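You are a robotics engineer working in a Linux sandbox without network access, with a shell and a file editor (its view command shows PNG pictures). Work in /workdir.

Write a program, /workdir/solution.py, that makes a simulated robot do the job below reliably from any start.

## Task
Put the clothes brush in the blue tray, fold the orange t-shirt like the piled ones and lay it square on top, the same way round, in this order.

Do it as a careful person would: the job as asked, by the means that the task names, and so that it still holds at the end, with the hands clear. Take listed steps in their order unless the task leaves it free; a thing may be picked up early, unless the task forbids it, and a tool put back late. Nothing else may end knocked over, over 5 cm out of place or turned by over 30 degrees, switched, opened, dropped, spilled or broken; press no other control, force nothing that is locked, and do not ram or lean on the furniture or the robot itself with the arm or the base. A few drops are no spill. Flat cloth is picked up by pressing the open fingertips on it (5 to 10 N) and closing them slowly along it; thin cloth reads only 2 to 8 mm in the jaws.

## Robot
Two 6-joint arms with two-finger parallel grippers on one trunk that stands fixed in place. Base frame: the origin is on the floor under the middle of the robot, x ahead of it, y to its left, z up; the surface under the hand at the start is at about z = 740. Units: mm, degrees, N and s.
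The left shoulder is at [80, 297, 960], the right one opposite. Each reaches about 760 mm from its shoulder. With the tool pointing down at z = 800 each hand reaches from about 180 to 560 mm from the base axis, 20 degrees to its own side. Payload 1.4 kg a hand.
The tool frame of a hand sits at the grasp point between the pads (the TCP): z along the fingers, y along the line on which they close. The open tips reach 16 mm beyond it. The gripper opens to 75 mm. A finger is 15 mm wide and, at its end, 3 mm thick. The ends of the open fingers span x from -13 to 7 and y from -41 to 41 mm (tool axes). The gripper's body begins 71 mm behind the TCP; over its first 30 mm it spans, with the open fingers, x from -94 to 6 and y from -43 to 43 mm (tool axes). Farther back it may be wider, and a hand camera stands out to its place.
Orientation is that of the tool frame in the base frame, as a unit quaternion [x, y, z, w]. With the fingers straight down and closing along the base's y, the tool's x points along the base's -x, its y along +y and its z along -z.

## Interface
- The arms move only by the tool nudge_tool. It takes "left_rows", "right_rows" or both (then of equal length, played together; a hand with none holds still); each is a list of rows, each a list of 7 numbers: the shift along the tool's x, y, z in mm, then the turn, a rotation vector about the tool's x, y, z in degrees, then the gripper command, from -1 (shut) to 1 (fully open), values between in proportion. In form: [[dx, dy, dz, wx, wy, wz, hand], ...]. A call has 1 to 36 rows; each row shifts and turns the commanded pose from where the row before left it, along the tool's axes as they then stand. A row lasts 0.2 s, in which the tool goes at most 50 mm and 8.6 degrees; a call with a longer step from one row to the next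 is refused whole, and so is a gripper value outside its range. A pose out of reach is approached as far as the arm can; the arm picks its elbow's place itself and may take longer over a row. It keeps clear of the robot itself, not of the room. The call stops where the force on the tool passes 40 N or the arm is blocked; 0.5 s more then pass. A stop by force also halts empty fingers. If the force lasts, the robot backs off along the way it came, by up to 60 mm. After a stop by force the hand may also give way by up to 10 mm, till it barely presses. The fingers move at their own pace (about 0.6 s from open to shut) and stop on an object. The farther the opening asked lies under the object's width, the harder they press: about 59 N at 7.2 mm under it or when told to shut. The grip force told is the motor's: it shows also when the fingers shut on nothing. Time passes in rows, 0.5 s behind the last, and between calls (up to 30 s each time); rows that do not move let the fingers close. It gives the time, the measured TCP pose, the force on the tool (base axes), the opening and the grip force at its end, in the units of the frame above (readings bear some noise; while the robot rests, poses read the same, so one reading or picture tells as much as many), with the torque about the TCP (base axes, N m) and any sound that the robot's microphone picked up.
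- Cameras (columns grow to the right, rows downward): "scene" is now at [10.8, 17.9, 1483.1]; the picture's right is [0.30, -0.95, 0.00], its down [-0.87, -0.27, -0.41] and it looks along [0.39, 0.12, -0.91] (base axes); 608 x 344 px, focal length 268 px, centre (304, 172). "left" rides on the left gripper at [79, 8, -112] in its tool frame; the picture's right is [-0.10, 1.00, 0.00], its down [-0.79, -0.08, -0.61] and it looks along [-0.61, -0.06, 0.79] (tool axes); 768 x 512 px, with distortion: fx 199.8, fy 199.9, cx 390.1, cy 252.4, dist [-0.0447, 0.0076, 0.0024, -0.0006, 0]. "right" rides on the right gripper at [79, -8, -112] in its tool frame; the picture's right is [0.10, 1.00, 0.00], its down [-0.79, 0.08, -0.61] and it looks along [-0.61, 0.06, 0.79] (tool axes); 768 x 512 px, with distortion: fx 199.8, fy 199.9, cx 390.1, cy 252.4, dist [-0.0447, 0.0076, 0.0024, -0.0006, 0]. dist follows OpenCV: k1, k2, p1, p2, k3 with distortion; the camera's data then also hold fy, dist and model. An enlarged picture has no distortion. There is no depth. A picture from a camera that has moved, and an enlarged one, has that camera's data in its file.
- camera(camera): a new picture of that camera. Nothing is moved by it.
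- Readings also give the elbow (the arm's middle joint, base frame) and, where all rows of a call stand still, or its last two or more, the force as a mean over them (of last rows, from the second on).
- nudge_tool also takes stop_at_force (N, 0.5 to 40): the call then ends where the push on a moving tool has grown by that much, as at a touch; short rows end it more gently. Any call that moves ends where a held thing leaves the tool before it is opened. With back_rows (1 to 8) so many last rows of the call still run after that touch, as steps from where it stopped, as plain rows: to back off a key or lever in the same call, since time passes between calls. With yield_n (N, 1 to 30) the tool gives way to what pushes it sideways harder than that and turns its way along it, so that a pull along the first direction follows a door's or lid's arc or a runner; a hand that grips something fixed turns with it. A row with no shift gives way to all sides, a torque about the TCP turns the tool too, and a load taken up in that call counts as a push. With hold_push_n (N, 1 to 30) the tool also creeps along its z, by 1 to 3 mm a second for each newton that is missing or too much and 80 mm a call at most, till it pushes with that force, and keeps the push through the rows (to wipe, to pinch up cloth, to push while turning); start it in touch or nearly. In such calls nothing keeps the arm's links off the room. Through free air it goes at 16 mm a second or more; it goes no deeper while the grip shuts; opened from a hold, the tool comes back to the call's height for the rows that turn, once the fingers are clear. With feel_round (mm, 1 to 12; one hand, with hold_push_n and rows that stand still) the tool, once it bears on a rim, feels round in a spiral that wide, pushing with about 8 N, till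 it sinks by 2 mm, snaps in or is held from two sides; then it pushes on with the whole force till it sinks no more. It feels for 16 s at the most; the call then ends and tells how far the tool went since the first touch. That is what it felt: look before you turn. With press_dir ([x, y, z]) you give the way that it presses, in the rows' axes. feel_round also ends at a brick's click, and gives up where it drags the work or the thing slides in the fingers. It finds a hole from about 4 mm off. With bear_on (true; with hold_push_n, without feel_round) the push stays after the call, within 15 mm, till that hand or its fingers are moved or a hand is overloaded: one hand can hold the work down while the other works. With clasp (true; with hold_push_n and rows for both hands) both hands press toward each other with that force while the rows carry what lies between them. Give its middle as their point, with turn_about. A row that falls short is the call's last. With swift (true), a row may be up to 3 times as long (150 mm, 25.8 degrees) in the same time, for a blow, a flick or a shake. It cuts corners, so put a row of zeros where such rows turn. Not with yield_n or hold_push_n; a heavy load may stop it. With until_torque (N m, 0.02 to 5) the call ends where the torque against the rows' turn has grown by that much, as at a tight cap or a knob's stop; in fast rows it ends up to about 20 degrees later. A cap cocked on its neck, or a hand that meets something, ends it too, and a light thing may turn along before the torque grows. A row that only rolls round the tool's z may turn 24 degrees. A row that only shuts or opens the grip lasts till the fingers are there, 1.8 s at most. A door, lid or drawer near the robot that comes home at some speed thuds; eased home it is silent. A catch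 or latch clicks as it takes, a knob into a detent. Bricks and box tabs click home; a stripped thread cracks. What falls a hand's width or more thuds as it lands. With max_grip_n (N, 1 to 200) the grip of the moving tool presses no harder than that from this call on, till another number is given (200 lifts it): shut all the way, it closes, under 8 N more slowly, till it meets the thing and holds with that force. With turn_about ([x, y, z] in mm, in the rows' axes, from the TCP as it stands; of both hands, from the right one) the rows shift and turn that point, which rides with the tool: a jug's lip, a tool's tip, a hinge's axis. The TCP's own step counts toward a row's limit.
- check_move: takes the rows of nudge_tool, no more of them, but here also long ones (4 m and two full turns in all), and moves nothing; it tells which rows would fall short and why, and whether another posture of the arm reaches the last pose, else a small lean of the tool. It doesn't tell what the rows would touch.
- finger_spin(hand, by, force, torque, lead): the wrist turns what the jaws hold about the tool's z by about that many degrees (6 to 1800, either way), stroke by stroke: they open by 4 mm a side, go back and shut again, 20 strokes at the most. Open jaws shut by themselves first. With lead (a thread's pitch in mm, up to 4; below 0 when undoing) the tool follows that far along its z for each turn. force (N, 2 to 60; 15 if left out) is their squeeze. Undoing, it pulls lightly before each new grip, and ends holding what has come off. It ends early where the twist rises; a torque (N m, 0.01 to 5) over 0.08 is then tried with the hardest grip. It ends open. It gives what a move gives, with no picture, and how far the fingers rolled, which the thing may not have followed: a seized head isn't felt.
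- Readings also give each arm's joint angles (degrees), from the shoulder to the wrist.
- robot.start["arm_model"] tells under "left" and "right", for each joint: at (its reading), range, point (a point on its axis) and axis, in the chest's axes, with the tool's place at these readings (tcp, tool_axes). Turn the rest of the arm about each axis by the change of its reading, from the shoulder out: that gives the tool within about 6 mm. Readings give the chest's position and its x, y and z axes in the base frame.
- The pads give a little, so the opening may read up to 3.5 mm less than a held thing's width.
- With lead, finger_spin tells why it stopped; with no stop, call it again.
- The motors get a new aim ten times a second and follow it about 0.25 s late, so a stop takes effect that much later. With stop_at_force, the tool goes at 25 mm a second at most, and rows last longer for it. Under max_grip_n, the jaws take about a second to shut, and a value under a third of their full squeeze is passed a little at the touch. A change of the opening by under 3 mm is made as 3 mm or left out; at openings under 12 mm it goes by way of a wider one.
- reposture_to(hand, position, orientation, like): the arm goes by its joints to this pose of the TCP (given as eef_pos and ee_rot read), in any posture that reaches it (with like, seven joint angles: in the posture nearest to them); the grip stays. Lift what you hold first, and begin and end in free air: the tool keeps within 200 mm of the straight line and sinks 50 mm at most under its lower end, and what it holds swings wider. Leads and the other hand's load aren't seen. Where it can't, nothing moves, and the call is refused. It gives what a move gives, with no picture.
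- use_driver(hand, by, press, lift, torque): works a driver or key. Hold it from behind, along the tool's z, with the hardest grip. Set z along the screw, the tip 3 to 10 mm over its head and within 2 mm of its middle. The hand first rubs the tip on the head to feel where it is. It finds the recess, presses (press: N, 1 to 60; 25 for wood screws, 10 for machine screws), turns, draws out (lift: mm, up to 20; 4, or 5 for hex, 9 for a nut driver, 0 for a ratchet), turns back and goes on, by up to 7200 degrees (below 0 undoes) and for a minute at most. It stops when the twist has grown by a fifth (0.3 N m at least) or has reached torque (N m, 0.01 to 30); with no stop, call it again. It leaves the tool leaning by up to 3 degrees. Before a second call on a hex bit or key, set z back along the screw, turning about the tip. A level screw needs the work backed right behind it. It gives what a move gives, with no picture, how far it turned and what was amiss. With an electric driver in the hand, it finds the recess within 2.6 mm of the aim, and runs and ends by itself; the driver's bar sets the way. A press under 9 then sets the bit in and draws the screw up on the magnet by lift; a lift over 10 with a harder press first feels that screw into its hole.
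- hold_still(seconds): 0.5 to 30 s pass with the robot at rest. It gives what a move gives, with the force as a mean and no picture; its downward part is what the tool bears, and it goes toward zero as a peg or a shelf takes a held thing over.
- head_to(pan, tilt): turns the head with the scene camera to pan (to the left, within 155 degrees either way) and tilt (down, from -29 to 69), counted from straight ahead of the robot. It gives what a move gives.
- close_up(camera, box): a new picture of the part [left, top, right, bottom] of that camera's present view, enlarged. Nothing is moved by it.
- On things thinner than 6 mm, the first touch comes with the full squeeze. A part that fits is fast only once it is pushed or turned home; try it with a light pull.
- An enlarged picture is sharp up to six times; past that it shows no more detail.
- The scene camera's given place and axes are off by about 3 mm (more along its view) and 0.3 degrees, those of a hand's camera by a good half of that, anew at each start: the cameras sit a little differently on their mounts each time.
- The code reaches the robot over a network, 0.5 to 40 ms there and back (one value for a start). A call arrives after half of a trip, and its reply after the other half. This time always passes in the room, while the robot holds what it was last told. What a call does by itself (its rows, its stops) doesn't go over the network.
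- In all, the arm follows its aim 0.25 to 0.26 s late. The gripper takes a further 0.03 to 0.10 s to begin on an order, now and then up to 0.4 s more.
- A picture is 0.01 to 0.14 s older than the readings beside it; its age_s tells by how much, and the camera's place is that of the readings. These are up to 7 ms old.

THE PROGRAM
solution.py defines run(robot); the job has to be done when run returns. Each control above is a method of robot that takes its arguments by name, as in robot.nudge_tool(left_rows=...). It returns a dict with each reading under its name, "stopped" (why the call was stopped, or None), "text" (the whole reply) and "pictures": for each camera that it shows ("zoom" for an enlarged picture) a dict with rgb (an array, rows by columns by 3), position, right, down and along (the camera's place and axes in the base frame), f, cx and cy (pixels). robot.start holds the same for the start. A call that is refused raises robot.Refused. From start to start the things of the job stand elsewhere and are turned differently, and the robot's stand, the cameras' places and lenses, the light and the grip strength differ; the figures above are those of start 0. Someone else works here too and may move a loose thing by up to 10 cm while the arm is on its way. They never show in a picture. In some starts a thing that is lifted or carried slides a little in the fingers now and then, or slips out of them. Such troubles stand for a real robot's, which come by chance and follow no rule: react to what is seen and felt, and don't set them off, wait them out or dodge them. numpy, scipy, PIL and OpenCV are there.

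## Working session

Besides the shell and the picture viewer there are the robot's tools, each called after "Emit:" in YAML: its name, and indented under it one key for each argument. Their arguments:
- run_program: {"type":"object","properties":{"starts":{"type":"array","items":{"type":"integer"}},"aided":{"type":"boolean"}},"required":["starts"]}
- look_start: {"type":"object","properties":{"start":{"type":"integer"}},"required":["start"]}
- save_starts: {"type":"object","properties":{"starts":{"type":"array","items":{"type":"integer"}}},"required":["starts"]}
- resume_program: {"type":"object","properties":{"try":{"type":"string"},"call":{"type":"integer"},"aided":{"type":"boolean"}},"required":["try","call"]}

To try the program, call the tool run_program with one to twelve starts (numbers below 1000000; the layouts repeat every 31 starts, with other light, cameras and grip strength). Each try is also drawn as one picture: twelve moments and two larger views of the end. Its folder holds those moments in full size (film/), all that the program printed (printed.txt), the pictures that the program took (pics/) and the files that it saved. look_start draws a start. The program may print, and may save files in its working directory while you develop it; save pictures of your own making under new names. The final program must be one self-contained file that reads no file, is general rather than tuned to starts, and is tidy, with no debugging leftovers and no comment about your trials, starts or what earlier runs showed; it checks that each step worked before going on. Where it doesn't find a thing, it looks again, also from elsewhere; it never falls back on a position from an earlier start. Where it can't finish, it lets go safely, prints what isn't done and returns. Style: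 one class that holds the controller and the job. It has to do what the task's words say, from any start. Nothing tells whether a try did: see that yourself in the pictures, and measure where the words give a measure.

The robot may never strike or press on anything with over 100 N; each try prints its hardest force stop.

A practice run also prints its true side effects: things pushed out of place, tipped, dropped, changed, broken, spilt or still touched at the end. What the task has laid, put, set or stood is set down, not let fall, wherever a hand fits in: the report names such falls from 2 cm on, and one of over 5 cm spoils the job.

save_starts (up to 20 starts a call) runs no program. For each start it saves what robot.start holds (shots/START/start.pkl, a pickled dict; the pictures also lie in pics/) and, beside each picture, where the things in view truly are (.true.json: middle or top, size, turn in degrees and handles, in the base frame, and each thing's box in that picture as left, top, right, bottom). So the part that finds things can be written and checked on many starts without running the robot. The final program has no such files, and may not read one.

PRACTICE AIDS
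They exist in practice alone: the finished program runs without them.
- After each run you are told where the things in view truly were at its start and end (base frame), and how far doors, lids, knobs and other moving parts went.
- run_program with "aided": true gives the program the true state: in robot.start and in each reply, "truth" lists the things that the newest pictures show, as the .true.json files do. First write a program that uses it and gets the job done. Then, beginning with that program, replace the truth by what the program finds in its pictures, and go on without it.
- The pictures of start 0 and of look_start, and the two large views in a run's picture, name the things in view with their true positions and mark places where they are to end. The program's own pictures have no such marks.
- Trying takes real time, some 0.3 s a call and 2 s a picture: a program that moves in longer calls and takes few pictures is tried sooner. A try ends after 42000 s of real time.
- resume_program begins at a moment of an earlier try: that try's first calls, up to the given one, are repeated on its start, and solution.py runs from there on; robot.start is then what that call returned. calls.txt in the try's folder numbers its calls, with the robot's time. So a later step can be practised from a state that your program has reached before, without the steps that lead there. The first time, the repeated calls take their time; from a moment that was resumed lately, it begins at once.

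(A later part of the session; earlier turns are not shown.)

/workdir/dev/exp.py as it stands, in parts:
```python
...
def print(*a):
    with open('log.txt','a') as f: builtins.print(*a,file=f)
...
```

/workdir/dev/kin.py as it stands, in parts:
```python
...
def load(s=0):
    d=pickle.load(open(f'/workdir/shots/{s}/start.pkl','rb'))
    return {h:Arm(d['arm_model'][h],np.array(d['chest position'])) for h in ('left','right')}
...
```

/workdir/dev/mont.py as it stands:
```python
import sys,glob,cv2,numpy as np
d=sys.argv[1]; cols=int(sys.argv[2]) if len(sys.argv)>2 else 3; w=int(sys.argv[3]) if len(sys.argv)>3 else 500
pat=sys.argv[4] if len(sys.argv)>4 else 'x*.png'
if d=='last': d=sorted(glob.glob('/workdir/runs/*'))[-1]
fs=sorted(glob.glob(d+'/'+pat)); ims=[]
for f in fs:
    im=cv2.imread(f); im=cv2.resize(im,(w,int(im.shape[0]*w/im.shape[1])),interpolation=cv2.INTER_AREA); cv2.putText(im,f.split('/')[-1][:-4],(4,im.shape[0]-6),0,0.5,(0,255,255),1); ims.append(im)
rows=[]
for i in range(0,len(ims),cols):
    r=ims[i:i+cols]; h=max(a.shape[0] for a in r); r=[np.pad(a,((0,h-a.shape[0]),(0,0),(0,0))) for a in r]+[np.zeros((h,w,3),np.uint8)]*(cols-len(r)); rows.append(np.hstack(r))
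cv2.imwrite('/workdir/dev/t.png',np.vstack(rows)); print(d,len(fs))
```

```bash
cd /workdir; cat dev/core.py; echo ------; cat dev/exp.py; echo ------; cat solution.py; ls runs | tail -20
```

```text
import re
import cv2
import numpy as np
from scipy.spatial.transform import Rotation

HANDS = ("left", "right")
UP = np.array([0.0, 0.0, 1.0])
TABLE = 740.0
TIP = np.array([-3.0, 0.0, 16.0])
JOINTS = [0, 1, 3, 4, 5, 6]
STIFFNESS = np.array([80.0, 80.0, 80.0, 20.0, 20.0, 20.0])
# Balls that wrap a hand, in its tool frame: x, y, z, radius.
BALLS = np.array([[82, 0, -116, 26], [45, 0, -116, 12], [-3, 0, -10, 9], [-20, 0, -45, 24],
                  [-6, 31, -84, 15], [-6, -31, -84, 15], [-44, 31, -84, 15], [-44, -31, -84, 15],
                  [-82, 31, -84, 15], [-82, -31, -84, 15], [-44, 0, -110, 42], [-44, 0, -150, 34],
                  [-44, 0, -190, 42]], float)
SLAB_FRONT, SLAB_TOP = 171.0, 856.0
MAP_X, MAP_Y = (150, 880), (-680, 700)


class Halt(Exception):
    pass


def unit(v):
    return np.asarray(v, float) / np.linalg.norm(v)

def at_height(p, z):
    return np.array([p[0], p[1], z], float)

def left_of(d):
    return np.array([-d[1], d[0]])

def heading(d):
    return np.degrees(np.arctan2(d[1], d[0]))

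def toward(degrees):
    return np.array([np.cos(np.radians(degrees)), np.sin(np.radians(degrees))])

def turn(axis, degrees):
    return Rotation.from_rotvec(unit(axis) * np.radians(degrees)).as_matrix()

def lean(direction, degrees):
    return turn([direction[1], -direction[0], 0.0], degrees)

def facing(yaw, tilt=0.0):
    return lean(toward(yaw), tilt) @ turn(UP, yaw) @ np.diag([-1.0, 1.0, -1.0])

def rotvec(matrix):
    return Rotation.from_matrix(matrix).as_rotvec()

def blend(a, b, share):
    return a @ Rotation.from_rotvec(rotvec(a.T @ b) * share).as_matrix()


class Core:
    def __init__(self, robot, model=None):
        self.robot = robot
        self.state = robot.start
        self.arms = {h: self.read_arm((model or robot.start)["arm_model"][h], (model or robot.start)["chest position"]) for h in HANDS}
        self.aim, self.joints = {}, {}
        self.gap = {h: (0.0 if self.state[h + "_gripper_force"] > 5 else min(75.0, self.state[h + "_grip_width"])) for h in HANDS}
        for hand in HANDS:
            self.resync(hand)
        self.scene = None

    # ---------------------------------------------------------------- kinematics
    @staticmethod
    def read_arm(model, chest):
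        axes = np.array([unit(model["axis"][j]) for j in JOINTS])
        limits = np.radians(np.array(model["range"])[JOINTS] + [4.0, -4.0])
        limits[2, 0] = np.radians(34.0)
        return dict(zero=np.radians(np.array(model["at"])[JOINTS]), limits=limits, axes=axes,
                    cross=np.array([np.cross(np.eye(3), a) for a in axes]),
                    points=np.array(model["point"])[JOINTS] + chest, tcp=np.array(model["tcp"]) + chest,
                    tool=Rotation.from_matrix(np.array(model["tool_axes"]).T).as_matrix())

    def forward(self, hand, q):
        arm, q = self.arms[hand], np.atleast_2d(q)
        rot, shift, points = np.tile(np.eye(3), (len(q), 1, 1)), np.zeros((len(q), 3)), []
        for k, point, angle in zip(arm["cross"], arm["points"], (q - arm["zero"]).T):
            points.append(rot @ point + shift)
            rot = rot @ (np.eye(3) + np.sin(angle)[:, None, None] * k + (1 - np.cos(angle))[:, None, None] * (k @ k))
            shift = points[-1] - rot @ point
        return rot @ arm["tcp"] + shift, rot @ arm["tool"], np.stack(points, 1)

    def pose(self, hand, q):
        tcp, rot, _ = self.forward(hand, q)
        return tcp[0] + rot[0] @ TIP, rot[0]

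    def balls(self, hand, q):
        tcp, rot, points = self.forward(hand, q)
        elbow, wrist = points[:, 2], points[:, 3]
        arm = np.stack([points[:, 4], wrist, 0.7 * wrist + 0.3 * elbow, 0.35 * wrist + 0.65 * elbow], 1)
        centres = np.concatenate([tcp[:, None] + BALLS[:, :3] @ rot.transpose(0, 2, 1), arm], 1)
        return tcp + rot @ TIP, rot, centres, np.r_[BALLS[:, 3], 45.0, 48.0, 42.0, 42.0]

    def solve(self, goals, start, floor=TABLE, level=False, margin=0.0):
        """Joints that bring each hand's fingertips to its goal, turned as near as can be to the wish."""
        hands = list(goals)
        q = np.concatenate([start[h] for h in hands])
        before = q.copy()
        low, high = np.concatenate([self.arms[h]["limits"] for h in hands]).T
        idle = {h: self.balls(h, start[h])[2] for h in HANDS if h not in hands}

        def misfit(batch):
            terms, shapes = [(batch - before) * 0.3], dict(idle)
            terms.append(300 * (np.minimum(batch - low, 0) + np.maximum(batch - high, 0)))
            for i, hand in enumerate(hands):
                tip, rot, centres, radii = self.balls(hand, batch[:, 6 * i:6 * i + 6])
                shapes[hand] = centres
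                terms += [tip - goals[hand][0], 6.0 * rotvec(rot @ goals[hand][1].T)]
                if level:
                    terms.append(100.0 * rot[:, 2:, 1])
                x, y, z = centres.transpose(2, 0, 1)
                ahead, above = x - SLAB_FRONT, z - SLAB_TOP
                slab = np.hypot(np.maximum(ahead, 0), np.maximum(above, 0)) + np.minimum(np.maximum(ahead, above), 0)
                shoulder = np.sqrt((x - 65) ** 2 + (np.abs(y) - 300) ** 2 + np.maximum(z - 990, 0) ** 2) - 62
                ground = z - floor - 8
                ground[:, 2:4] = 100
                for room in (slab - margin, shoulder - margin, ground):
                    terms.append(np.minimum(room - radii, 0))
            apart = np.linalg.norm(shapes["left"][:, :, None] - shapes["right"][:, None], axis=-1)
            terms.append(np.minimum(apart - radii[:, None] - radii - 14 - margin, 0).reshape(len(batch), -1))
            return np.concatenate(terms, 1)

        probe, damping = np.vstack([np.zeros(len(q)), 1e-5 * np.eye(len(q))]), 1.0
        terms = misfit(q + probe)
        for _ in range(60):
            slope = (terms[1:] - terms[0]) / 1e-5
            step = -np.linalg.solve(slope @ slope.T + damping * np.eye(len(q)), slope @ terms[0])
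            step *= min(1.0, 0.3 / max(np.abs(step).max(), 1e-9))
            trial = misfit(q + step + probe)
            gain = terms[0] @ terms[0] - trial[0] @ trial[0]
            if gain > -0.0 or terms[0] @ terms[0] + 40 > trial[0] @ trial[0] and damping <= 1.0 and _ < 25:
                q, terms, damping = q + step, trial, max(damping / 4, 1.0)
            else:
                damping *= 8
            if np.abs(step).max() < 1e-3:
                break
        return {h: q[6 * i:6 * i + 6] for i, h in enumerate(hands)}

    def pressing(self, hand, q, force):
        """The joint aim that makes the soft arm press straight down with this force."""
        tcp = self.forward(hand, q + np.vstack([np.zeros(6), 1e-5 * np.eye(6)]))[0]
        return q - force * (tcp[1:, 2] - tcp[0, 2]) / 1e-2 / STIFFNESS

    # ---------------------------------------------------------------- motion
    def resync(self, hand):
        self.aim[hand] = (np.array(self.state[hand + "_eef_pos"], float),
                          Rotation.from_quat(self.state[hand + "_ee_rot"]).as_matrix())
        self.joints[hand] = np.radians(np.array(self.state[hand + "_joint angles"])[JOINTS])

    def plan(self, paths, start=None, **limits):
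        """paths: for each hand a list of (fingertip place, wished orientation). Gives a list of joint sets."""
        now, steps = dict(start or self.joints), []
        for goals in zip(*paths.values()):
            steps.append(self.solve(dict(zip(paths, goals)), now, **limits))
            now.update(steps[-1])
        return steps

    def rows_for(self, steps, gaps):
        aim, rows, ends = dict(self.aim), {h: [] for h in steps[0]}, []
        for step, gap in zip(steps, gaps):
            goal = {h: tuple(a[0] for a in self.forward(h, q)[:2]) for h, q in step.items()}
            parts = int(max(max(np.linalg.norm(p - aim[h][0]) / 49, np.linalg.norm(rotvec(aim[h][1].T @ r)) / 0.148)
                            for h, (p, r) in goal.items())) + 1
            for left in range(parts, 0, -1):
                for hand, (p, r) in goal.items():
                    p0, r0 = aim[hand]
                    aim[hand] = (p0 + (p - p0) / left, blend(r0, r, 1 / left))
                    grip = (self.gap[hand] if gap is None else gap) / 37.5 - 1
                    rows[hand].append([float(v) for v in np.r_[r0.T @ (aim[hand][0] - p0),
                                                               np.degrees(rotvec(r0.T @ aim[hand][1])), grip]])
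                ends.append((dict(aim), step, gap))
        return rows, ends

    def play(self, steps, gaps=None, **options):
        rows, ends = self.rows_for(steps, gaps if isinstance(gaps, list) else [gaps] * len(steps))
        for first in range(0, len(ends), 36):
            self.state = self.robot.nudge_tool(**{h + "_rows": r[first:first + 36] for h, r in rows.items()}, **options)
            aim, step, gap = ends[first:first + 36][-1]
            self.aim.update(aim)
            self.joints.update(step)
            if gap is not None:
                self.gap.update({h: gap for h in rows})
            self.played(list(rows))
            if self.state["stopped"] or "out of reach" in self.state["text"]:
                for hand in rows:
                    self.resync(hand)
                return False
        return True

    def played(self, hands):
        pass

    def line(self, goals, pace=30.0, start=None):
        """Straight paths from the present poses to these goals."""
        now = {h: self.pose(h, (start or self.joints)[h]) for h in goals}
        count = int(max(max(np.linalg.norm(goals[h][0] - now[h][0]) / pace,
                            np.linalg.norm(rotvec(now[h][1].T @ goals[h][1])) / 0.13) for h in goals)) + 1
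        return {h: [(now[h][0] + (goals[h][0] - now[h][0]) * s, blend(now[h][1], goals[h][1], s))
                    for s in np.arange(1, count + 1) / count] for h in goals}

    def transit(self, target, clear=TABLE + 110):
        """Steps of free hands to these joints, by a way that keeps the fingers high."""
        shares = np.linspace(0, 1, 41)
        ways = {h: self.forward(h, self.joints[h] + shares[:, None] * (q - self.joints[h]))[:2] for h, q in target.items()}
        paths = {}
        for hand, (tcp, rot) in ways.items():
            tips = tcp + rot @ TIP
            straight = tips[0] + shares[:, None] * (tips[-1] - tips[0])
            tips[:, :2] = np.where(straight[:, :1] > tips[:, :1], straight[:, :2], tips[:, :2])
            away = [np.linalg.norm(tips[:, :2] - tips[i, :2], axis=1) for i in (0, -1)]
            tips[:, 2] = np.maximum(straight[:, 2], np.minimum(clear, np.minimum(tips[0, 2] + away[0], tips[-1, 2] + away[1])))
            paths[hand] = (tips, rot)
        effort = np.max([np.maximum(np.linalg.norm(np.diff(t, axis=0), axis=1) / 42,
                                    np.linalg.norm(rotvec(r[:-1].transpose(0, 2, 1) @ r[1:]), axis=1) / 0.125)
                         for t, r in paths.values()], axis=0)
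        picks = np.nonzero(np.diff(np.floor(np.r_[0, np.cumsum(effort)])))[0] + 1
        return self.plan({h: [(t[i], r[i]) for i in picks if i < 40] for h, (t, r) in paths.items()}, margin=8.0) + [target]

    def rest_joints(self, hand):
        side = 1 if hand == "left" else -1
        seed = {h: self.arms[h]["zero"] for h in HANDS}
        return self.solve({hand: (np.array([310.0, side * 560.0, 945.0]), facing(side * 35, 10))}, seed)[hand]

    def reach(self, goals, **limits):
        """Joints for these goals, found from the middle of the joints' ranges."""
        seed = {h: self.rest[h] for h in HANDS}
        for hand, (tip, _) in goals.items():
            arm = self.arms[hand]
            now = arm["points"][3] - arm["points"][0]
            swing = np.radians(heading(tip - arm["points"][0]) - heading(now)) * arm["axes"][0, 2]
            seed[hand] = np.r_[arm["zero"][0] + swing, np.radians([45, 85, 40, 90, 0])]
        return self.solve(goals, seed, **limits)

    def park(self):
        away = {h: q for h, q in self.rest.items() if np.abs(q - self.joints[h]).max() > 0.05}
        if away:
            self.play(self.transit(away), 75.0)

    # ---------------------------------------------------------------- pictures
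    @staticmethod
    def project(picture, points):
        ray = np.asarray(points, float) - picture["position"]
        depth = ray @ picture["along"]
        return np.stack([picture["cx"] + picture["f"] * (ray @ picture["right"]) / depth,
                         picture["cy"] + picture["f"] * (ray @ picture["down"]) / depth], -1)

    def picture_of(self, x_range, y_range):
        if self.scene is None:
            self.scene = self.robot.camera(camera="scene")["pictures"]["scene"]
        pixels = self.project(self.scene, [[x, y, TABLE] for x in x_range for y in y_range])
        size = self.scene["rgb"].shape[1::-1]
        box = np.r_[np.clip(pixels.min(0), 0, size), np.clip(pixels.max(0), 0, size)]
        return self.robot.close_up(camera="scene", box=[float(v) for v in box])["pictures"]["zoom"]

    def from_above(self, picture, z):
        x, y = np.meshgrid(np.arange(*MAP_X), np.arange(*MAP_Y), indexing="ij")
        pixels = self.project(picture, np.stack([x, y, np.full(x.shape, z)], -1)).astype(np.float32) - 0.5
        view = cv2.remap(picture["rgb"], pixels[..., 0], pixels[..., 1], cv2.INTER_LINEAR).astype(np.float32)
        sample = view[50:650:5, 200:-200:5].reshape(-1, 3)
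        sample = sample[sample.max(1) > 0]
        bright = sample.min(1)
        return cv2.GaussianBlur(view / np.median(sample[bright >= np.percentile(bright, 75)], 0), (0, 0), 1.0)

    @staticmethod
    def outlines(mask, least):
        mask = cv2.morphologyEx(mask.astype(np.uint8), cv2.MORPH_OPEN, np.ones((3, 3), np.uint8))
        found = cv2.findContours(mask, cv2.RETR_EXTERNAL, cv2.CHAIN_APPROX_NONE)[0]
        found = sorted((c for c in found if cv2.contourArea(c) > least), key=cv2.contourArea, reverse=True)
        return [c[:, 0, ::-1] + np.array([MAP_X[0], MAP_Y[0]], float) for c in found]

    @staticmethod
    def orange(view):
        red, green, blue = view.transpose(2, 0, 1)
        return (green < 0.62 * red) & (blue < 0.46 * red) & (red > 0.15)
------
import os,time,pickle,builtins
from core import *
import vis
def print(*a):
    with open('log.txt','a') as f: builtins.print(*a,file=f)
def startno():
    import re
    return int(re.search(r'start(\d+)',os.getcwd())[1])
class X(Core):
    def __init__(s,robot):
        if 'left_eef_pos' not in robot.start: robot.start=robot.hold_still(seconds=0.5)
        Core.__init__(s,robot,None if 'arm_model' in robot.start else pickle.load(open('/workdir/shots/0/start.pkl','rb')))
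        s.rest={h:s.rest_joints(h) for h in HANDS}; s.n=0; s.t0=time.time(); s.tag=''
    def played(s,hs):
        r=s.state; o=f"[{r['clock']:.1f}/{time.time()-s.t0:.0f}] {s.tag} {r['stopped'] or ''}"
        for h in hs:
            p=np.array(r[h+'_eef_pos']); R=Rotation.from_quat(r[h+'_ee_rot']).as_matrix()
            o+=f" | {h[0]} tip{np.round(p+R@TIP).astype(int)} z{np.round(R[:,2],2)} err{np.round(p-s.aim[h][0]).astype(int)} F{np.round(r[h+'_contact_force']).astype(int)} w{r[h+'_grip_width']}/{r[h+'_gripper_force']:.0f}"
        print(o)
        for l in r['text'].split('\n'):
            k=l.split(':')[0]
            if not any(x in k for x in ('clock','_eef','_ee_rot','_force','_torque','_grip','_joint','_elbow','joints allow','chest','head pan','_mean','truth')): print('      !',l)
    def keep(s,name,im):
        s.n+=1; vis.save(f'x{s.n:02d}_{name}.png',im)
    def snap(s,name,cam='scene',box=((150,950),(-500,500))):
        s.keep(name,s.picture_of(*box)['rgb'] if cam=='scene' else s.robot.camera(camera=cam)['pictures'][cam]['rgb'])
    def look(s,name,z=745,box=(170,770,-300,450),rng=((180,800),(-560,560))):
        s.tag='park'; s.park(); p=s.picture_of(*rng)
        s.keep(name,vis.topdown(p,*box,z=z,s=1.0))
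        bs=s.outlines(s.orange(s.from_above(p,z)),20000); bs.sort(key=lambda b:-b[:,1].mean()); return bs
    def pinch(s,goals,gap=30,force=7,z=TABLE+1):
        goals={h:(at_height(p,z),R) for h,(p,R) in goals.items()}
        q=s.reach(goals,level=True); start={**s.joints,**q}
        got={h:s.pose(h,q[h]) for h in q}
        for h in q:
            e=np.linalg.norm(got[h][0]-goals[h][0])
            print('   pinch',h,goals[h][0].round(),'miss',e.round(1),'q',np.degrees(q[h]).round(),'dR',np.degrees(rotvec(got[h][1]@goals[h][1].T)).round())
        up=s.plan({h:[(p+UP*d,R) for d in (12,30,55)] for h,(p,R) in got.items()},start,level=True)
        press={h:s.pressing(h,q[h],force) for h in q}
        s.tag='over'; s.play(s.transit(up[-1]),gap)
        s.tag='down'; s.play([up[1],up[0],q,press,press])
        gaps=[float(g) for g in np.arange(gap-6,12,-6)]+[0.,0.]
        s.tag='close'; s.play([press]*len(gaps),gaps)
        s.joints.update(q); return got
    def release(s,hs,gap=25.,back=18,rise=10):
        now={h:s.pose(h,s.joints[h]) for h in hs}
        steps=[{h:s.joints[h] for h in hs}]*2+s.plan({h:[(p-R[:,2]*back*k+UP*rise*k,R) for k in (1,2,3,4)] for h,(p,R) in now.items()})
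        s.tag='open'; s.play(steps,gap)
    def fold_over(s,h,A,B,R0,roll=50,k=0.75,zend=14):
        p0,R0=s.pinch({h:(A,R0)})[h]
        if s.state[h+'_grip_width']<1: print('MISSED')
        L=np.linalg.norm(A-B)/2; n=int(L/14)+4; d=unit(A-B); path=[]
        for a in np.arange(1,n+1)/n:
            path.append((at_height(A+(B-A)*(1-np.cos(np.pi*a))/2,TABLE+4+zend*a+k*L*np.sin(np.pi*a)),lean(d,roll*a)@R0))
        s.tag='arc'; s.play(s.plan({h:path})); s.release([h])
def edge_pts(K,O,U,side,us):
    u=(K-O)@U; v=(K-O)@left_of(U); return np.array([side*np.max(side*v[np.abs(u-a)<2]) for a in us])
def flat_frame(K):
    a=K[np.argmax(K[:,1])]; b=K[np.argmin(K[:,1])]; W=unit(a-b); U=-left_of(W); O=(a+b)/2
    u=(K-O)@U; v=(K-O)@W; O=O+U*np.median(u[(u<u.min()+25)&(v<0)&(v>-150)])
    return O,U,W
def strip_frame(K,U0=np.array([1.,0])):
    (cx,cy),(w,h),a=cv2.minAreaRect(K.astype(np.float32)); U=toward(a)
    if abs(U@U0)<0.707: U=left_of(U); w,h=h,w
    U=U*np.sign(U@U0); W=left_of(U); O=np.array([cx,cy])-U*w/2
    us=np.linspace(25,w-45,9); l=edge_pts(K,O,U,1,us); r=edge_pts(K,O,U,-1,us); m=np.polyfit(us,(l+r)/2,1)
    O=O+W*m[1]; U=unit(U+W*m[0]); W=left_of(U)
    print('strip len',round(w),'widths',np.round(l-r),'O',O.round(),'ang',heading(U).round(1))
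    return O,U,W,w,float(np.mean(l-r))
def sides(c,hem_u=35,hem_extra=0,tip_extra=0):
    K=c.look('flat')[0]; O,U,W=flat_frame(K); ang=heading(U)
    for side in (1,-1):
        v=edge_pts(K,O,U,side,[hem_u])[0]; A=O+hem_u*U+(v-side*8)*W
        c.fold_over('left',A,A-side*W*(2*(182-8-107)+hem_extra),facing(ang,0))
        K=c.look('hem')[0]
        tip=K[np.argmax(side*K@W)]; A=tip-15*U-21*side*W
        c.fold_over('left',A,A-side*W*(2*(254-107)-20+tip_extra),facing(ang+side*20,20))
        K=c.look('sleeve')[0]
    return K
------
import sys; sys.path.insert(0,'/workdir/dev')
from exp import *
def run(robot):
    c=X(robot); c.state=robot.head_to(pan=0,tilt=60)
    V=startno()//31
    K=sides(c,hem_u=(35,35,60,90)[V],hem_extra=(0,10,10,10)[V])
    O,U,W,L,w=strip_frame(K); ang=heading(U)
    v=w/2-25
    got=c.pinch({'left':(O+12*U+v*W,facing(ang-90,25)),'right':(O+12*U-v*W,facing(ang+90,25))})
    c.snap('pinched','left'); c.snap('pinched','right')
    def both(u,z,pitch=0): return {h:(at_height(O+u*U+s*v*W,TABLE+z),lean(U,pitch)@got[h][1]) for h,s in (('left',1),('right',-1))}
    c.tag='lift'
    c.play(c.plan(c.line(both(15,280),pace=20))); c.snap('lifted')
002_start1
004_start0
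005_start0
006_start124
006_start31
006_start62
006_start93
007_start155
007_start186
007_start217
007_start248
007_start279
008_start124
008_start31
008_start62
008_start93
009_start2
```

Emit:
run_program:
  starts: [3,34,65,96]
  aided: true

```text
start 3: the program ran to its end; ended at 81 s after 39 calls; force stops 0; side effects: none; picture: runs/010_start3/film.png
truly, at the start (base frame, mm): clothes brush middle [233.0, -166.0, 757.0], turned 8.0 degrees; tee tray top [600.0, -259.0, 744.0], turned -84.0 degrees; orange t-shirt middle [454.0, 140.0, 742.0], its own corners (two of the hem, then the upper outer ends) [[204.0, -55.0, 742.0], [185.0, 309.0, 743.0], [567.0, 421.0, 743.0], [595.0, -127.0, 743.0]], the middle of its top edge [678.0, 152.0, 742.0], 100% lying open; folded club shirt middle [322.0, -346.0, 771.0], turned -84.0 degrees; folded club shirt middle [325.0, -350.0, 750.0], turned -87.0 degrees; blue tray middle [600.0, -259.0, 751.0], turned -84.0 degrees; paper tape roll middle [224.0, 460.0, 752.0], turned -90.0 degrees
truly, at the end (base frame, mm): clothes brush middle [233.0, -166.0, 757.0], turned 8.0 degrees; orange t-shirt middle [427.0, 139.0, 749.0], its own corners (two of the hem, then the upper outer ends) [[194.0, 132.0, 752.0], [189.0, 154.0, 762.0], [502.0, 81.0, 760.0], [491.0, 174.0, 775.0]], the middle of its top edge [654.0, 143.0, 742.0], 49% lying open; paper tape roll middle [224.0, 460.0, 752.0], turned -90.0 degrees
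truly, parts that move: mailer left inner wall turns from 90 (shut) to 0 (open) degrees: 0 at the start, 0 to 0 on the way, 0 at the end; mailer left wall top turns from 90 (shut) to 0 (open) degrees: 0 at the start, 0 to 0 on the way, 0 at the end; mailer left outer wall turns from 90 (shut) to 0 (open) degrees: -0 at the start, -0 to -0 on the way, -0 at the end; mailer left back ear turns from 90 (shut) to 0 (open) degrees: 0 at the start, 0 to 0 on the way, 0 at the end; mailer left front ear turns from 90 (shut) to 0 (open) degrees: -0 at the start, -0 to -0 on the way, -0 at the end

start 34: the program ran to its end; ended at 84 s after 39 calls; force stops 0; side effects: club tee is still touched; picture: runs/010_start34/film.png
truly, at the start (base frame, mm): clothes brush middle [233.0, -166.0, 757.0], turned 8.0 degrees; tee tray top [600.0, -259.0, 744.0], turned -84.0 degrees; orange t-shirt middle [454.0, 140.0, 742.0], its own corners (two of the hem, then the upper outer ends) [[204.0, -55.0, 742.0], [185.0, 309.0, 743.0], [567.0, 421.0, 743.0], [595.0, -127.0, 743.0]], the middle of its top edge [678.0, 152.0, 742.0], 100% lying open; folded club shirt middle [322.0, -346.0, 771.0], turned -84.0 degrees; folded club shirt middle [325.0, -350.0, 750.0], turned -87.0 degrees; paper tape roll middle [224.0, 460.0, 752.0], turned -90.0 degrees; blue tray middle [600.0, -259.0, 751.0], turned -84.0 degrees
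truly, at the end (base frame, mm): clothes brush middle [233.0, -166.0, 757.0], turned 8.0 degrees; tee tray top [600.0, -259.0, 744.0], turned -84.0 degrees; orange t-shirt middle [424.0, 141.0, 750.0], its own corners (two of the hem, then the upper outer ends) [[201.0, 132.0, 769.0], [197.0, 136.0, 756.0], [474.0, 118.0, 763.0], [488.0, 192.0, 790.0]], the middle of its top edge [650.0, 148.0, 742.0], 43% lying open; paper tape roll middle [224.0, 460.0, 752.0], turned -90.0 degrees; folded club shirt middle [322.0, -346.0, 771.0], turned -84.0 degrees
truly, parts that move: mailer left inner wall turns from 90 (shut) to 0 (open) degrees: 0 at the start, 0 to 0 on the way, 0 at the end; mailer left wall top turns from 90 (shut) to 0 (open) degrees: 0 at the start, 0 to 0 on the way, 0 at the end; mailer left outer wall turns from 90 (shut) to 0 (open) degrees: -0 at the start, -0 to -0 on the way, -0 at the end; mailer left back ear turns from 90 (shut) to 0 (open) degrees: 0 at the start, 0 to 0 on the way, 0 at the end

start 65: the program ran to its end; ended at 93 s after 40 calls; force stops 0; side effects: none; picture: runs/010_start65/film.png
truly, at the start (base frame, mm): clothes brush middle [233.0, -166.0, 757.0], turned 8.0 degrees; tee tray top [600.0, -259.0, 744.0], turned -84.0 degrees; orange t-shirt middle [454.0, 140.0, 742.0], its own corners (two of the hem, then the upper outer ends) [[204.0, -55.0, 742.0], [185.0, 309.0, 743.0], [567.0, 421.0, 743.0], [595.0, -127.0, 743.0]], the middle of its top edge [678.0, 152.0, 742.0], 100% lying open; folded club shirt middle [322.0, -346.0, 771.0], turned -84.0 degrees; folded club shirt middle [325.0, -350.0, 750.0], turned -87.0 degrees; blue tray middle [600.0, -259.0, 751.0], turned -84.0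 degrees; paper tape roll middle [224.0, 460.0, 752.0], turned -90.0 degrees
truly, at the end (base frame, mm): clothes brush middle [233.0, -166.0, 757.0], turned 8.0 degrees; tee tray top [600.0, -259.0, 744.0], turned -84.0 degrees; orange t-shirt middle [425.0, 144.0, 749.0], its own corners (two of the hem, then the upper outer ends) [[195.0, 118.0, 768.0], [195.0, 125.0, 754.0], [473.0, 124.0, 760.0], [489.0, 193.0, 785.0]], the middle of its top edge [648.0, 146.0, 742.0], 47% lying open; paper tape roll middle [224.0, 460.0, 752.0], turned -90.0 degrees; folded club shirt middle [322.0, -346.0, 771.0], turned -84.0 degrees
truly, parts that move: mailer left inner wall turns from 90 (shut) to 0 (open) degrees: 0 at the start, 0 to 0 on the way, 0 at the end; mailer left wall top turns from 90 (shut) to 0 (open) degrees: 0 at the start, 0 to 0 on the way, 0 at the end; mailer left outer wall turns from 90 (shut) to 0 (open) degrees: -0 at the start, -0 to -0 on the way, -0 at the end; mailer left back ear turns from 90 (shut) to 0 (open) degrees: 0 at the start, 0 to 0 on the way, 0 at the end

start 96: the program ran to its end; ended at 86 s after 40 calls; force stops 0; side effects: club tee is still touched; picture: runs/010_start96/film.png
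truly, at the start (base frame, mm): clothes brush middle [233.0, -166.0, 757.0], turned 8.0 degrees; tee tray top [600.0, -259.0, 744.0], turned -84.0 degrees; orange t-shirt middle [454.0, 140.0, 742.0], its own corners (two of the hem, then the upper outer ends) [[204.0, -55.0, 742.0], [185.0, 309.0, 743.0], [567.0, 421.0, 743.0], [595.0, -127.0, 743.0]], the middle of its top edge [678.0, 152.0, 742.0], 100% lying open; folded club shirt middle [322.0, -346.0, 771.0], turned -84.0 degrees; folded club shirt middle [325.0, -350.0, 750.0], turned -87.0 degrees; blue tray middle [600.0, -259.0, 751.0], turned -84.0 degrees
truly, at the end (base frame, mm): clothes brush middle [233.0, -166.0, 757.0], turned 8.0 degrees; tee tray top [600.0, -259.0, 744.0], turned -84.0 degrees; orange t-shirt middle [426.0, 145.0, 750.0], its own corners (two of the hem, then the upper outer ends) [[198.0, 140.0, 755.0], [248.0, 207.0, 758.0], [466.0, 126.0, 761.0], [466.0, 195.0, 787.0]], the middle of its top edge [654.0, 146.0, 742.0], 45% lying open; paper tape roll middle [224.0, 460.0, 752.0], turned -90.0 degrees; folded club shirt middle [322.0, -346.0, 771.0], turned -84.0 degrees; folded club shirt middle [325.0, -350.0, 750.0], turned -87.0 degrees
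truly, parts that move: mailer left inner wall turns from 90 (shut) to 0 (open) degrees: 0 at the start, 0 to 0 on the way, 0 at the end; mailer left wall top turns from 90 (shut) to 0 (open) degrees: 0 at the start, 0 to 0 on the way, 0 at the end; mailer left outer wall turns from 90 (shut) to 0 (open) degrees: -0 at the start, -0 to -0 on the way, -0 at the end; mailer left back ear turns from 90 (shut) to 0 (open) degrees: 0 at the start, 0 to 0 on the way, 0 at the end; mailer left front ear turns from 90 (shut) to 0 (open) degrees: -0 at the start, -0 to -0 on the way, -0 at the end
```

```bash
cd /workdir; cat dev/multi.sh; cat runs/010_start3/log.txt; ls runs/010_start3; bash dev/multi.sh 'x0[2-5]*' 4 400
```

```text
#!/bin/bash
# montage of the newest run batch: pattern cols width
cd /workdir; n=$(ls runs | tail -1 | cut -c1-3); rm -f dev/tmp/*
for d in runs/${n}_*; do s=${d##*start}; for f in $d/${1:-x*}.png; do [ -f $f ] && cp $f dev/tmp/x$(printf %04d ${s%%_*})_$(basename $f); done; done
python3 dev/mont.py dev/tmp ${2:-5} ${3:-360}; date
[4.6/2] park  | l tip[308 559 940] z[ 0.12  0.09 -0.99] err[-2 -1 -5] F[0 0 0] w75.0/0 | r tip[ 309 -558  947] z[ 0.13 -0.1  -0.99] err[-1  2  2] F[1 0 0] w75.0/0
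   pinch left [228. 298. 741.] miss 0.1 q [ -0.  20. 143.  23.  90.   2.] dR [-0.  7. -0.]
[7.0/5] over  | l tip[234 296 799] z[-0.1  -0.01 -0.99] err[ 6 -2  3] F[0 1 2] w29.5/0
[8.6/10] down  | l tip[232 297 741] z[-0.11 -0.01 -0.99] err[ 3 -1  4] F[0 0 5] w29.5/0
[14.9/73] close  | l tip[232 297 741] z[-0.11 -0.01 -0.99] err[ 3 -1  4] F[2 0 6] w1.4/30
[17.0/94] arc  | l tip[234 163 762] z[-0.23  0.6  -0.77] err[ 0 -2  4] F[-1  0  0] w1.2/29
[18.9/105] open  | l tip[252 125 849] z[-0.19  0.54 -0.82] err[ 1  3 -4] F[ 2 -2  0] w25.2/0
[22.1/107] park  | l tip[310 559 940] z[ 0.12  0.09 -0.99] err[ 1 -1 -5] F[4 3 0] w74.6/0
   pinch left [483. 363. 741.] miss 0.0 q [ -8.  40. 104.  16.  95.  14.] dR [-0.  0. -0.]
[24.4/109] over  | l tip[486 365 803] z[ 0.32  0.12 -0.94] err[3 2 7] F[0 1 1] w30.2/0
[26.0/116] down  | l tip[484 364 744] z[ 0.31  0.12 -0.94] err[19  3 21] F[ 1  1 11] w30.2/0
[27.9/138] close  | l tip[486 360 744] z[ 0.32  0.11 -0.94] err[22 -1 21] F[0 0 8] w1.9/52
[31.2/177] arc  | l tip[498  89 761] z[ 0.45  0.67 -0.59] err[2 0 3] F[ 4 -4  0] w1.6/51
[33.6/198] open  | l tip[465  43 833] z[ 0.52  0.62 -0.59] err[ 2  2 -6] F[ 1 -2  0] w24.8/0
[37.9/201] park  | l tip[310 561 941] z[ 0.12  0.1  -0.99] err[ 0  1 -4] F[4 3 1] w75.0/0
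   pinch left [243. -33. 741.] miss 0.0 q [53. 47. 93. 44. 85. 56.] dR [-0.  6. -0.]
[43.5/205] over  | l tip[246 -33 803] z[-0.1  -0.01 -0.99] err[3 0 7] F[-1  3  0] w30.2/0
[45.0/213] down  | l tip[245 -32 743] z[-0.1  -0.01 -0.99] err[ 5 -8 17] F[0 2 7] w30.2/0
[47.2/237] close  | l tip[244 -30 743] z[-0.11  0.   -0.99] err[ 4 -6 17] F[1 0 8] w2.9/48
[49.5/262] arc  | l tip[236 101 759] z[-0.23 -0.63 -0.74] err[-1  0  1] F[-2  0  2] w2.8/47
[51.5/272] open  | l tip[249 146 848] z[-0.25 -0.65 -0.72] err[-5  0 -3] F[ 0  0 -3] w24.8/0
[54.2/274] park  | l tip[312 558 947] z[ 0.15  0.1  -0.98] err[ 2 -2  2] F[-3 -4 -2] w75.0/0
   pinch left [501. -82. 741.] miss 0.0 q [42. 76. 34. 49. 99. 23.] dR [-1. -3. -0.]
[59.4/277] over  | l tip[501 -80 805] z[ 0.39 -0.13 -0.91] err[0 2 9] F[-7  7  0] w29.6/0
[60.9/285] down  | l tip[502 -81 749] z[ 0.37 -0.12 -0.92] err[ 17 -14  43] F[-1  2  8] w29.6/0
[62.8/301] close  | l tip[502 -84 750] z[ 0.37 -0.13 -0.92] err[ 18 -17  43] F[-1  0  9] w1.8/36
[66.2/330] arc  | l tip[489 189 762] z[ 0.4  -0.77 -0.5 ] err[ 1 -3  4] F[-2  0  1] w1.6/36
[68.1/342] open  | l tip[456 245 826] z[ 0.39 -0.77 -0.5 ] err[-3 -2 -8] F[ 0  0 -1] w24.8/0
[70.6/343] park  | l tip[312 558 937] z[ 0.13  0.09 -0.99] err[ 2 -2 -8] F[-1 -1 -3] w75.0/0
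strip len 478 widths [178. 179. 187. 191. 192. 187. 177. 175. 160.] O [191. 140.] ang 1.3
   pinch left [201. 205. 741.] miss 0.5 q [ 40.  21. 142.  25.  92. -17.] dR [32. 10. 30.]
   pinch right [204.  74. 741.] miss 0.5 q [ 59.  33. 130. -16.  60. -38.] dR [18.  3. 14.]
[76.0/347] over  | l tip[212 206 808] z[-0.07  0.1  -0.99] err[10  1 12] F[1 1 1] w29.5/0 | r tip[217  73 811] z[-0.16  0.66 -0.73] err[12 -2 15] F[1 0 2] w29.5/0
      ! left hand out of reach, approached as far as the arm can: row 22 (row 22: the arm would meet the robot's body; short by 12.0 mm and 2.0 degrees)
      ! right hand out of reach, approached as far as the arm can: row 22 (row 22: the arm would meet the robot's body; short by 13.0 mm and 2.0 degrees)
[76.7/349] down  | l tip[202 206 771] z[-0.08  0.12 -0.99] err[ 0  2 34] F[1 0 0] w29.5/0 | r tip[204  73 773] z[-0.18  0.66 -0.73] err[ 9 19 51] F[1 0 1] w29.5/0
      ! right hand out of reach, approached as far as the arm can: row 1 (row 1: the arm would meet the robot's body; short by 4.0 mm and 0.0 degrees)
[77.9/359] close  | l tip[202 205 754] z[-0.08  0.11 -0.99] err[ 0  1 17] F[1 1 1] w23.5/0 | r tip[204  74 773] z[-0.18  0.66 -0.73] err[ 9 20 51] F[1 0 2] w23.5/0
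      ! right hand out of reach, approached as far as the arm can: row 1 (row 1: the arm would meet the robot's body; short by 27.0 mm and 2.0 degrees)
[81.4/372] lift  | l tip[ 205  206 1014] z[ 0.13 -0.05 -0.99] err[ 0  0 -5] F[ 1  0 -1] w0.0/45 | r tip[ 207   73 1006] z[-0.21  0.64 -0.74] err[  0  -1 -13] F[-1 -1 -3] w0.0/45
calls.txt
film
film.png
log.txt
pics
printed.txt
solution.py
x01_flat.png
x02_hem.png
x03_sleeve.png
x04_hem.png
x05_sleeve.png
x06_pinched.png
x07_pinched.png
x08_lifted.png
dev/tmp 16
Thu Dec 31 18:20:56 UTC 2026
```

View /workdir/dev/t.png

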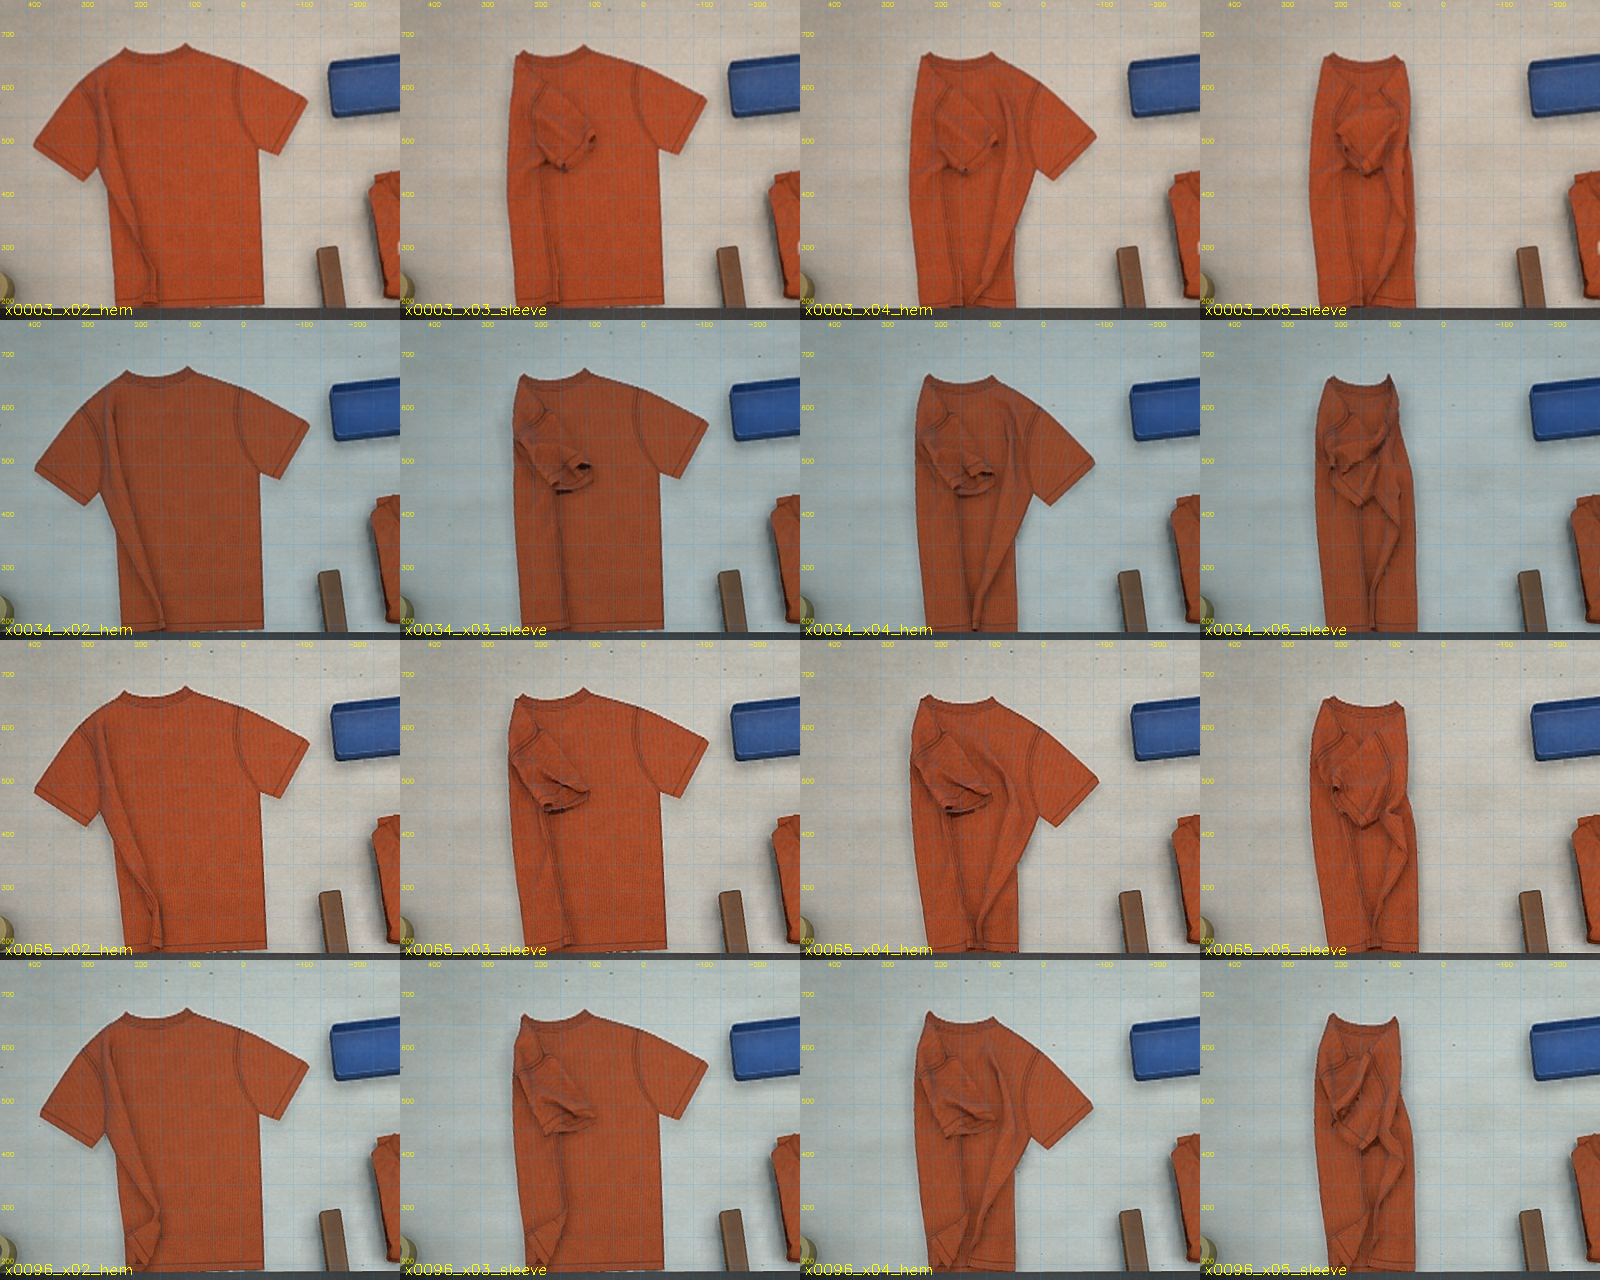

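```bash
cd /workdir; ls shots/3 shots/3/pics; python3 - <<'E'
import json,glob,numpy as np
print(json.dumps(json.load(open(glob.glob('shots/3/pics/*scene.true.json')[0])))[:1500])
E
```

```text
shots/3:
pics
start.pkl

shots/3/pics:
000_left.json
000_left.png
000_left.true.json
000_right.json
000_right.png
000_right.true.json
000_scene.json
000_scene.png
000_scene.true.json
{"time_s": 0.0, "things": [{"name": "clothes brush", "centre": [233.0, -166.0, 757.0], "size": [124.0, 40.0, 34.0], "yaw": 8.0, "tilt": 0, "foot_top_z": [740.0, 774.0], "box": [345, 203, 365, 237]}, {"name": "tee tray", "top": [600.0, -259.0, 744.0], "size": [179.0, 89.0], "yaw": -84.0}, {"name": "orange t-shirt", "centre": [454.0, 140.0, 742.0], "corners": [[595.0, -127.0, 743.0], [567.0, 421.0, 743.0], [185.0, 309.0, 743.0], [204.0, -55.0, 742.0]], "top_z": 747.0, "own_corners": [[204.0, -55.0, 742.0], [185.0, 309.0, 743.0], [567.0, 421.0, 743.0], [595.0, -127.0, 743.0]], "lies_open": 1.0, "neck": [678.0, 152.0, 742.0], "box": [196, 118, 336, 238]}, {"name": "folded club shirt", "centre": [322.0, -346.0, 771.0], "size": [215.0, 244.0, 21.0], "yaw": -84.0, "tilt": 0, "foot_top_z": [761.0, 781.0], "box": [368, 167, 445, 230]}, {"name": "folded club shirt", "centre": [325.0, -350.0, 750.0], "size": [215.0, 244.0, 21.0], "yaw": -87.0, "tilt": 0, "foot_top_z": [738.0, 762.0], "box": [372, 187, 443, 233]}, {"name": "blue tray", "centre": [600.0, -259.0, 751.0], "size": [185.0, 95.0, 22.0], "yaw": -84.0, "tilt": 0, "foot_top_z": [740.0, 762.0], "box": [342, 125, 372, 147]}, {"name": "paper tape roll", "centre": [224.0, 460.0, 752.0], "size": [68.0, 68.0, 25.0], "yaw": -90.0, "tilt": 0, "foot_top_z": [740.0, 765.0]}]}
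```

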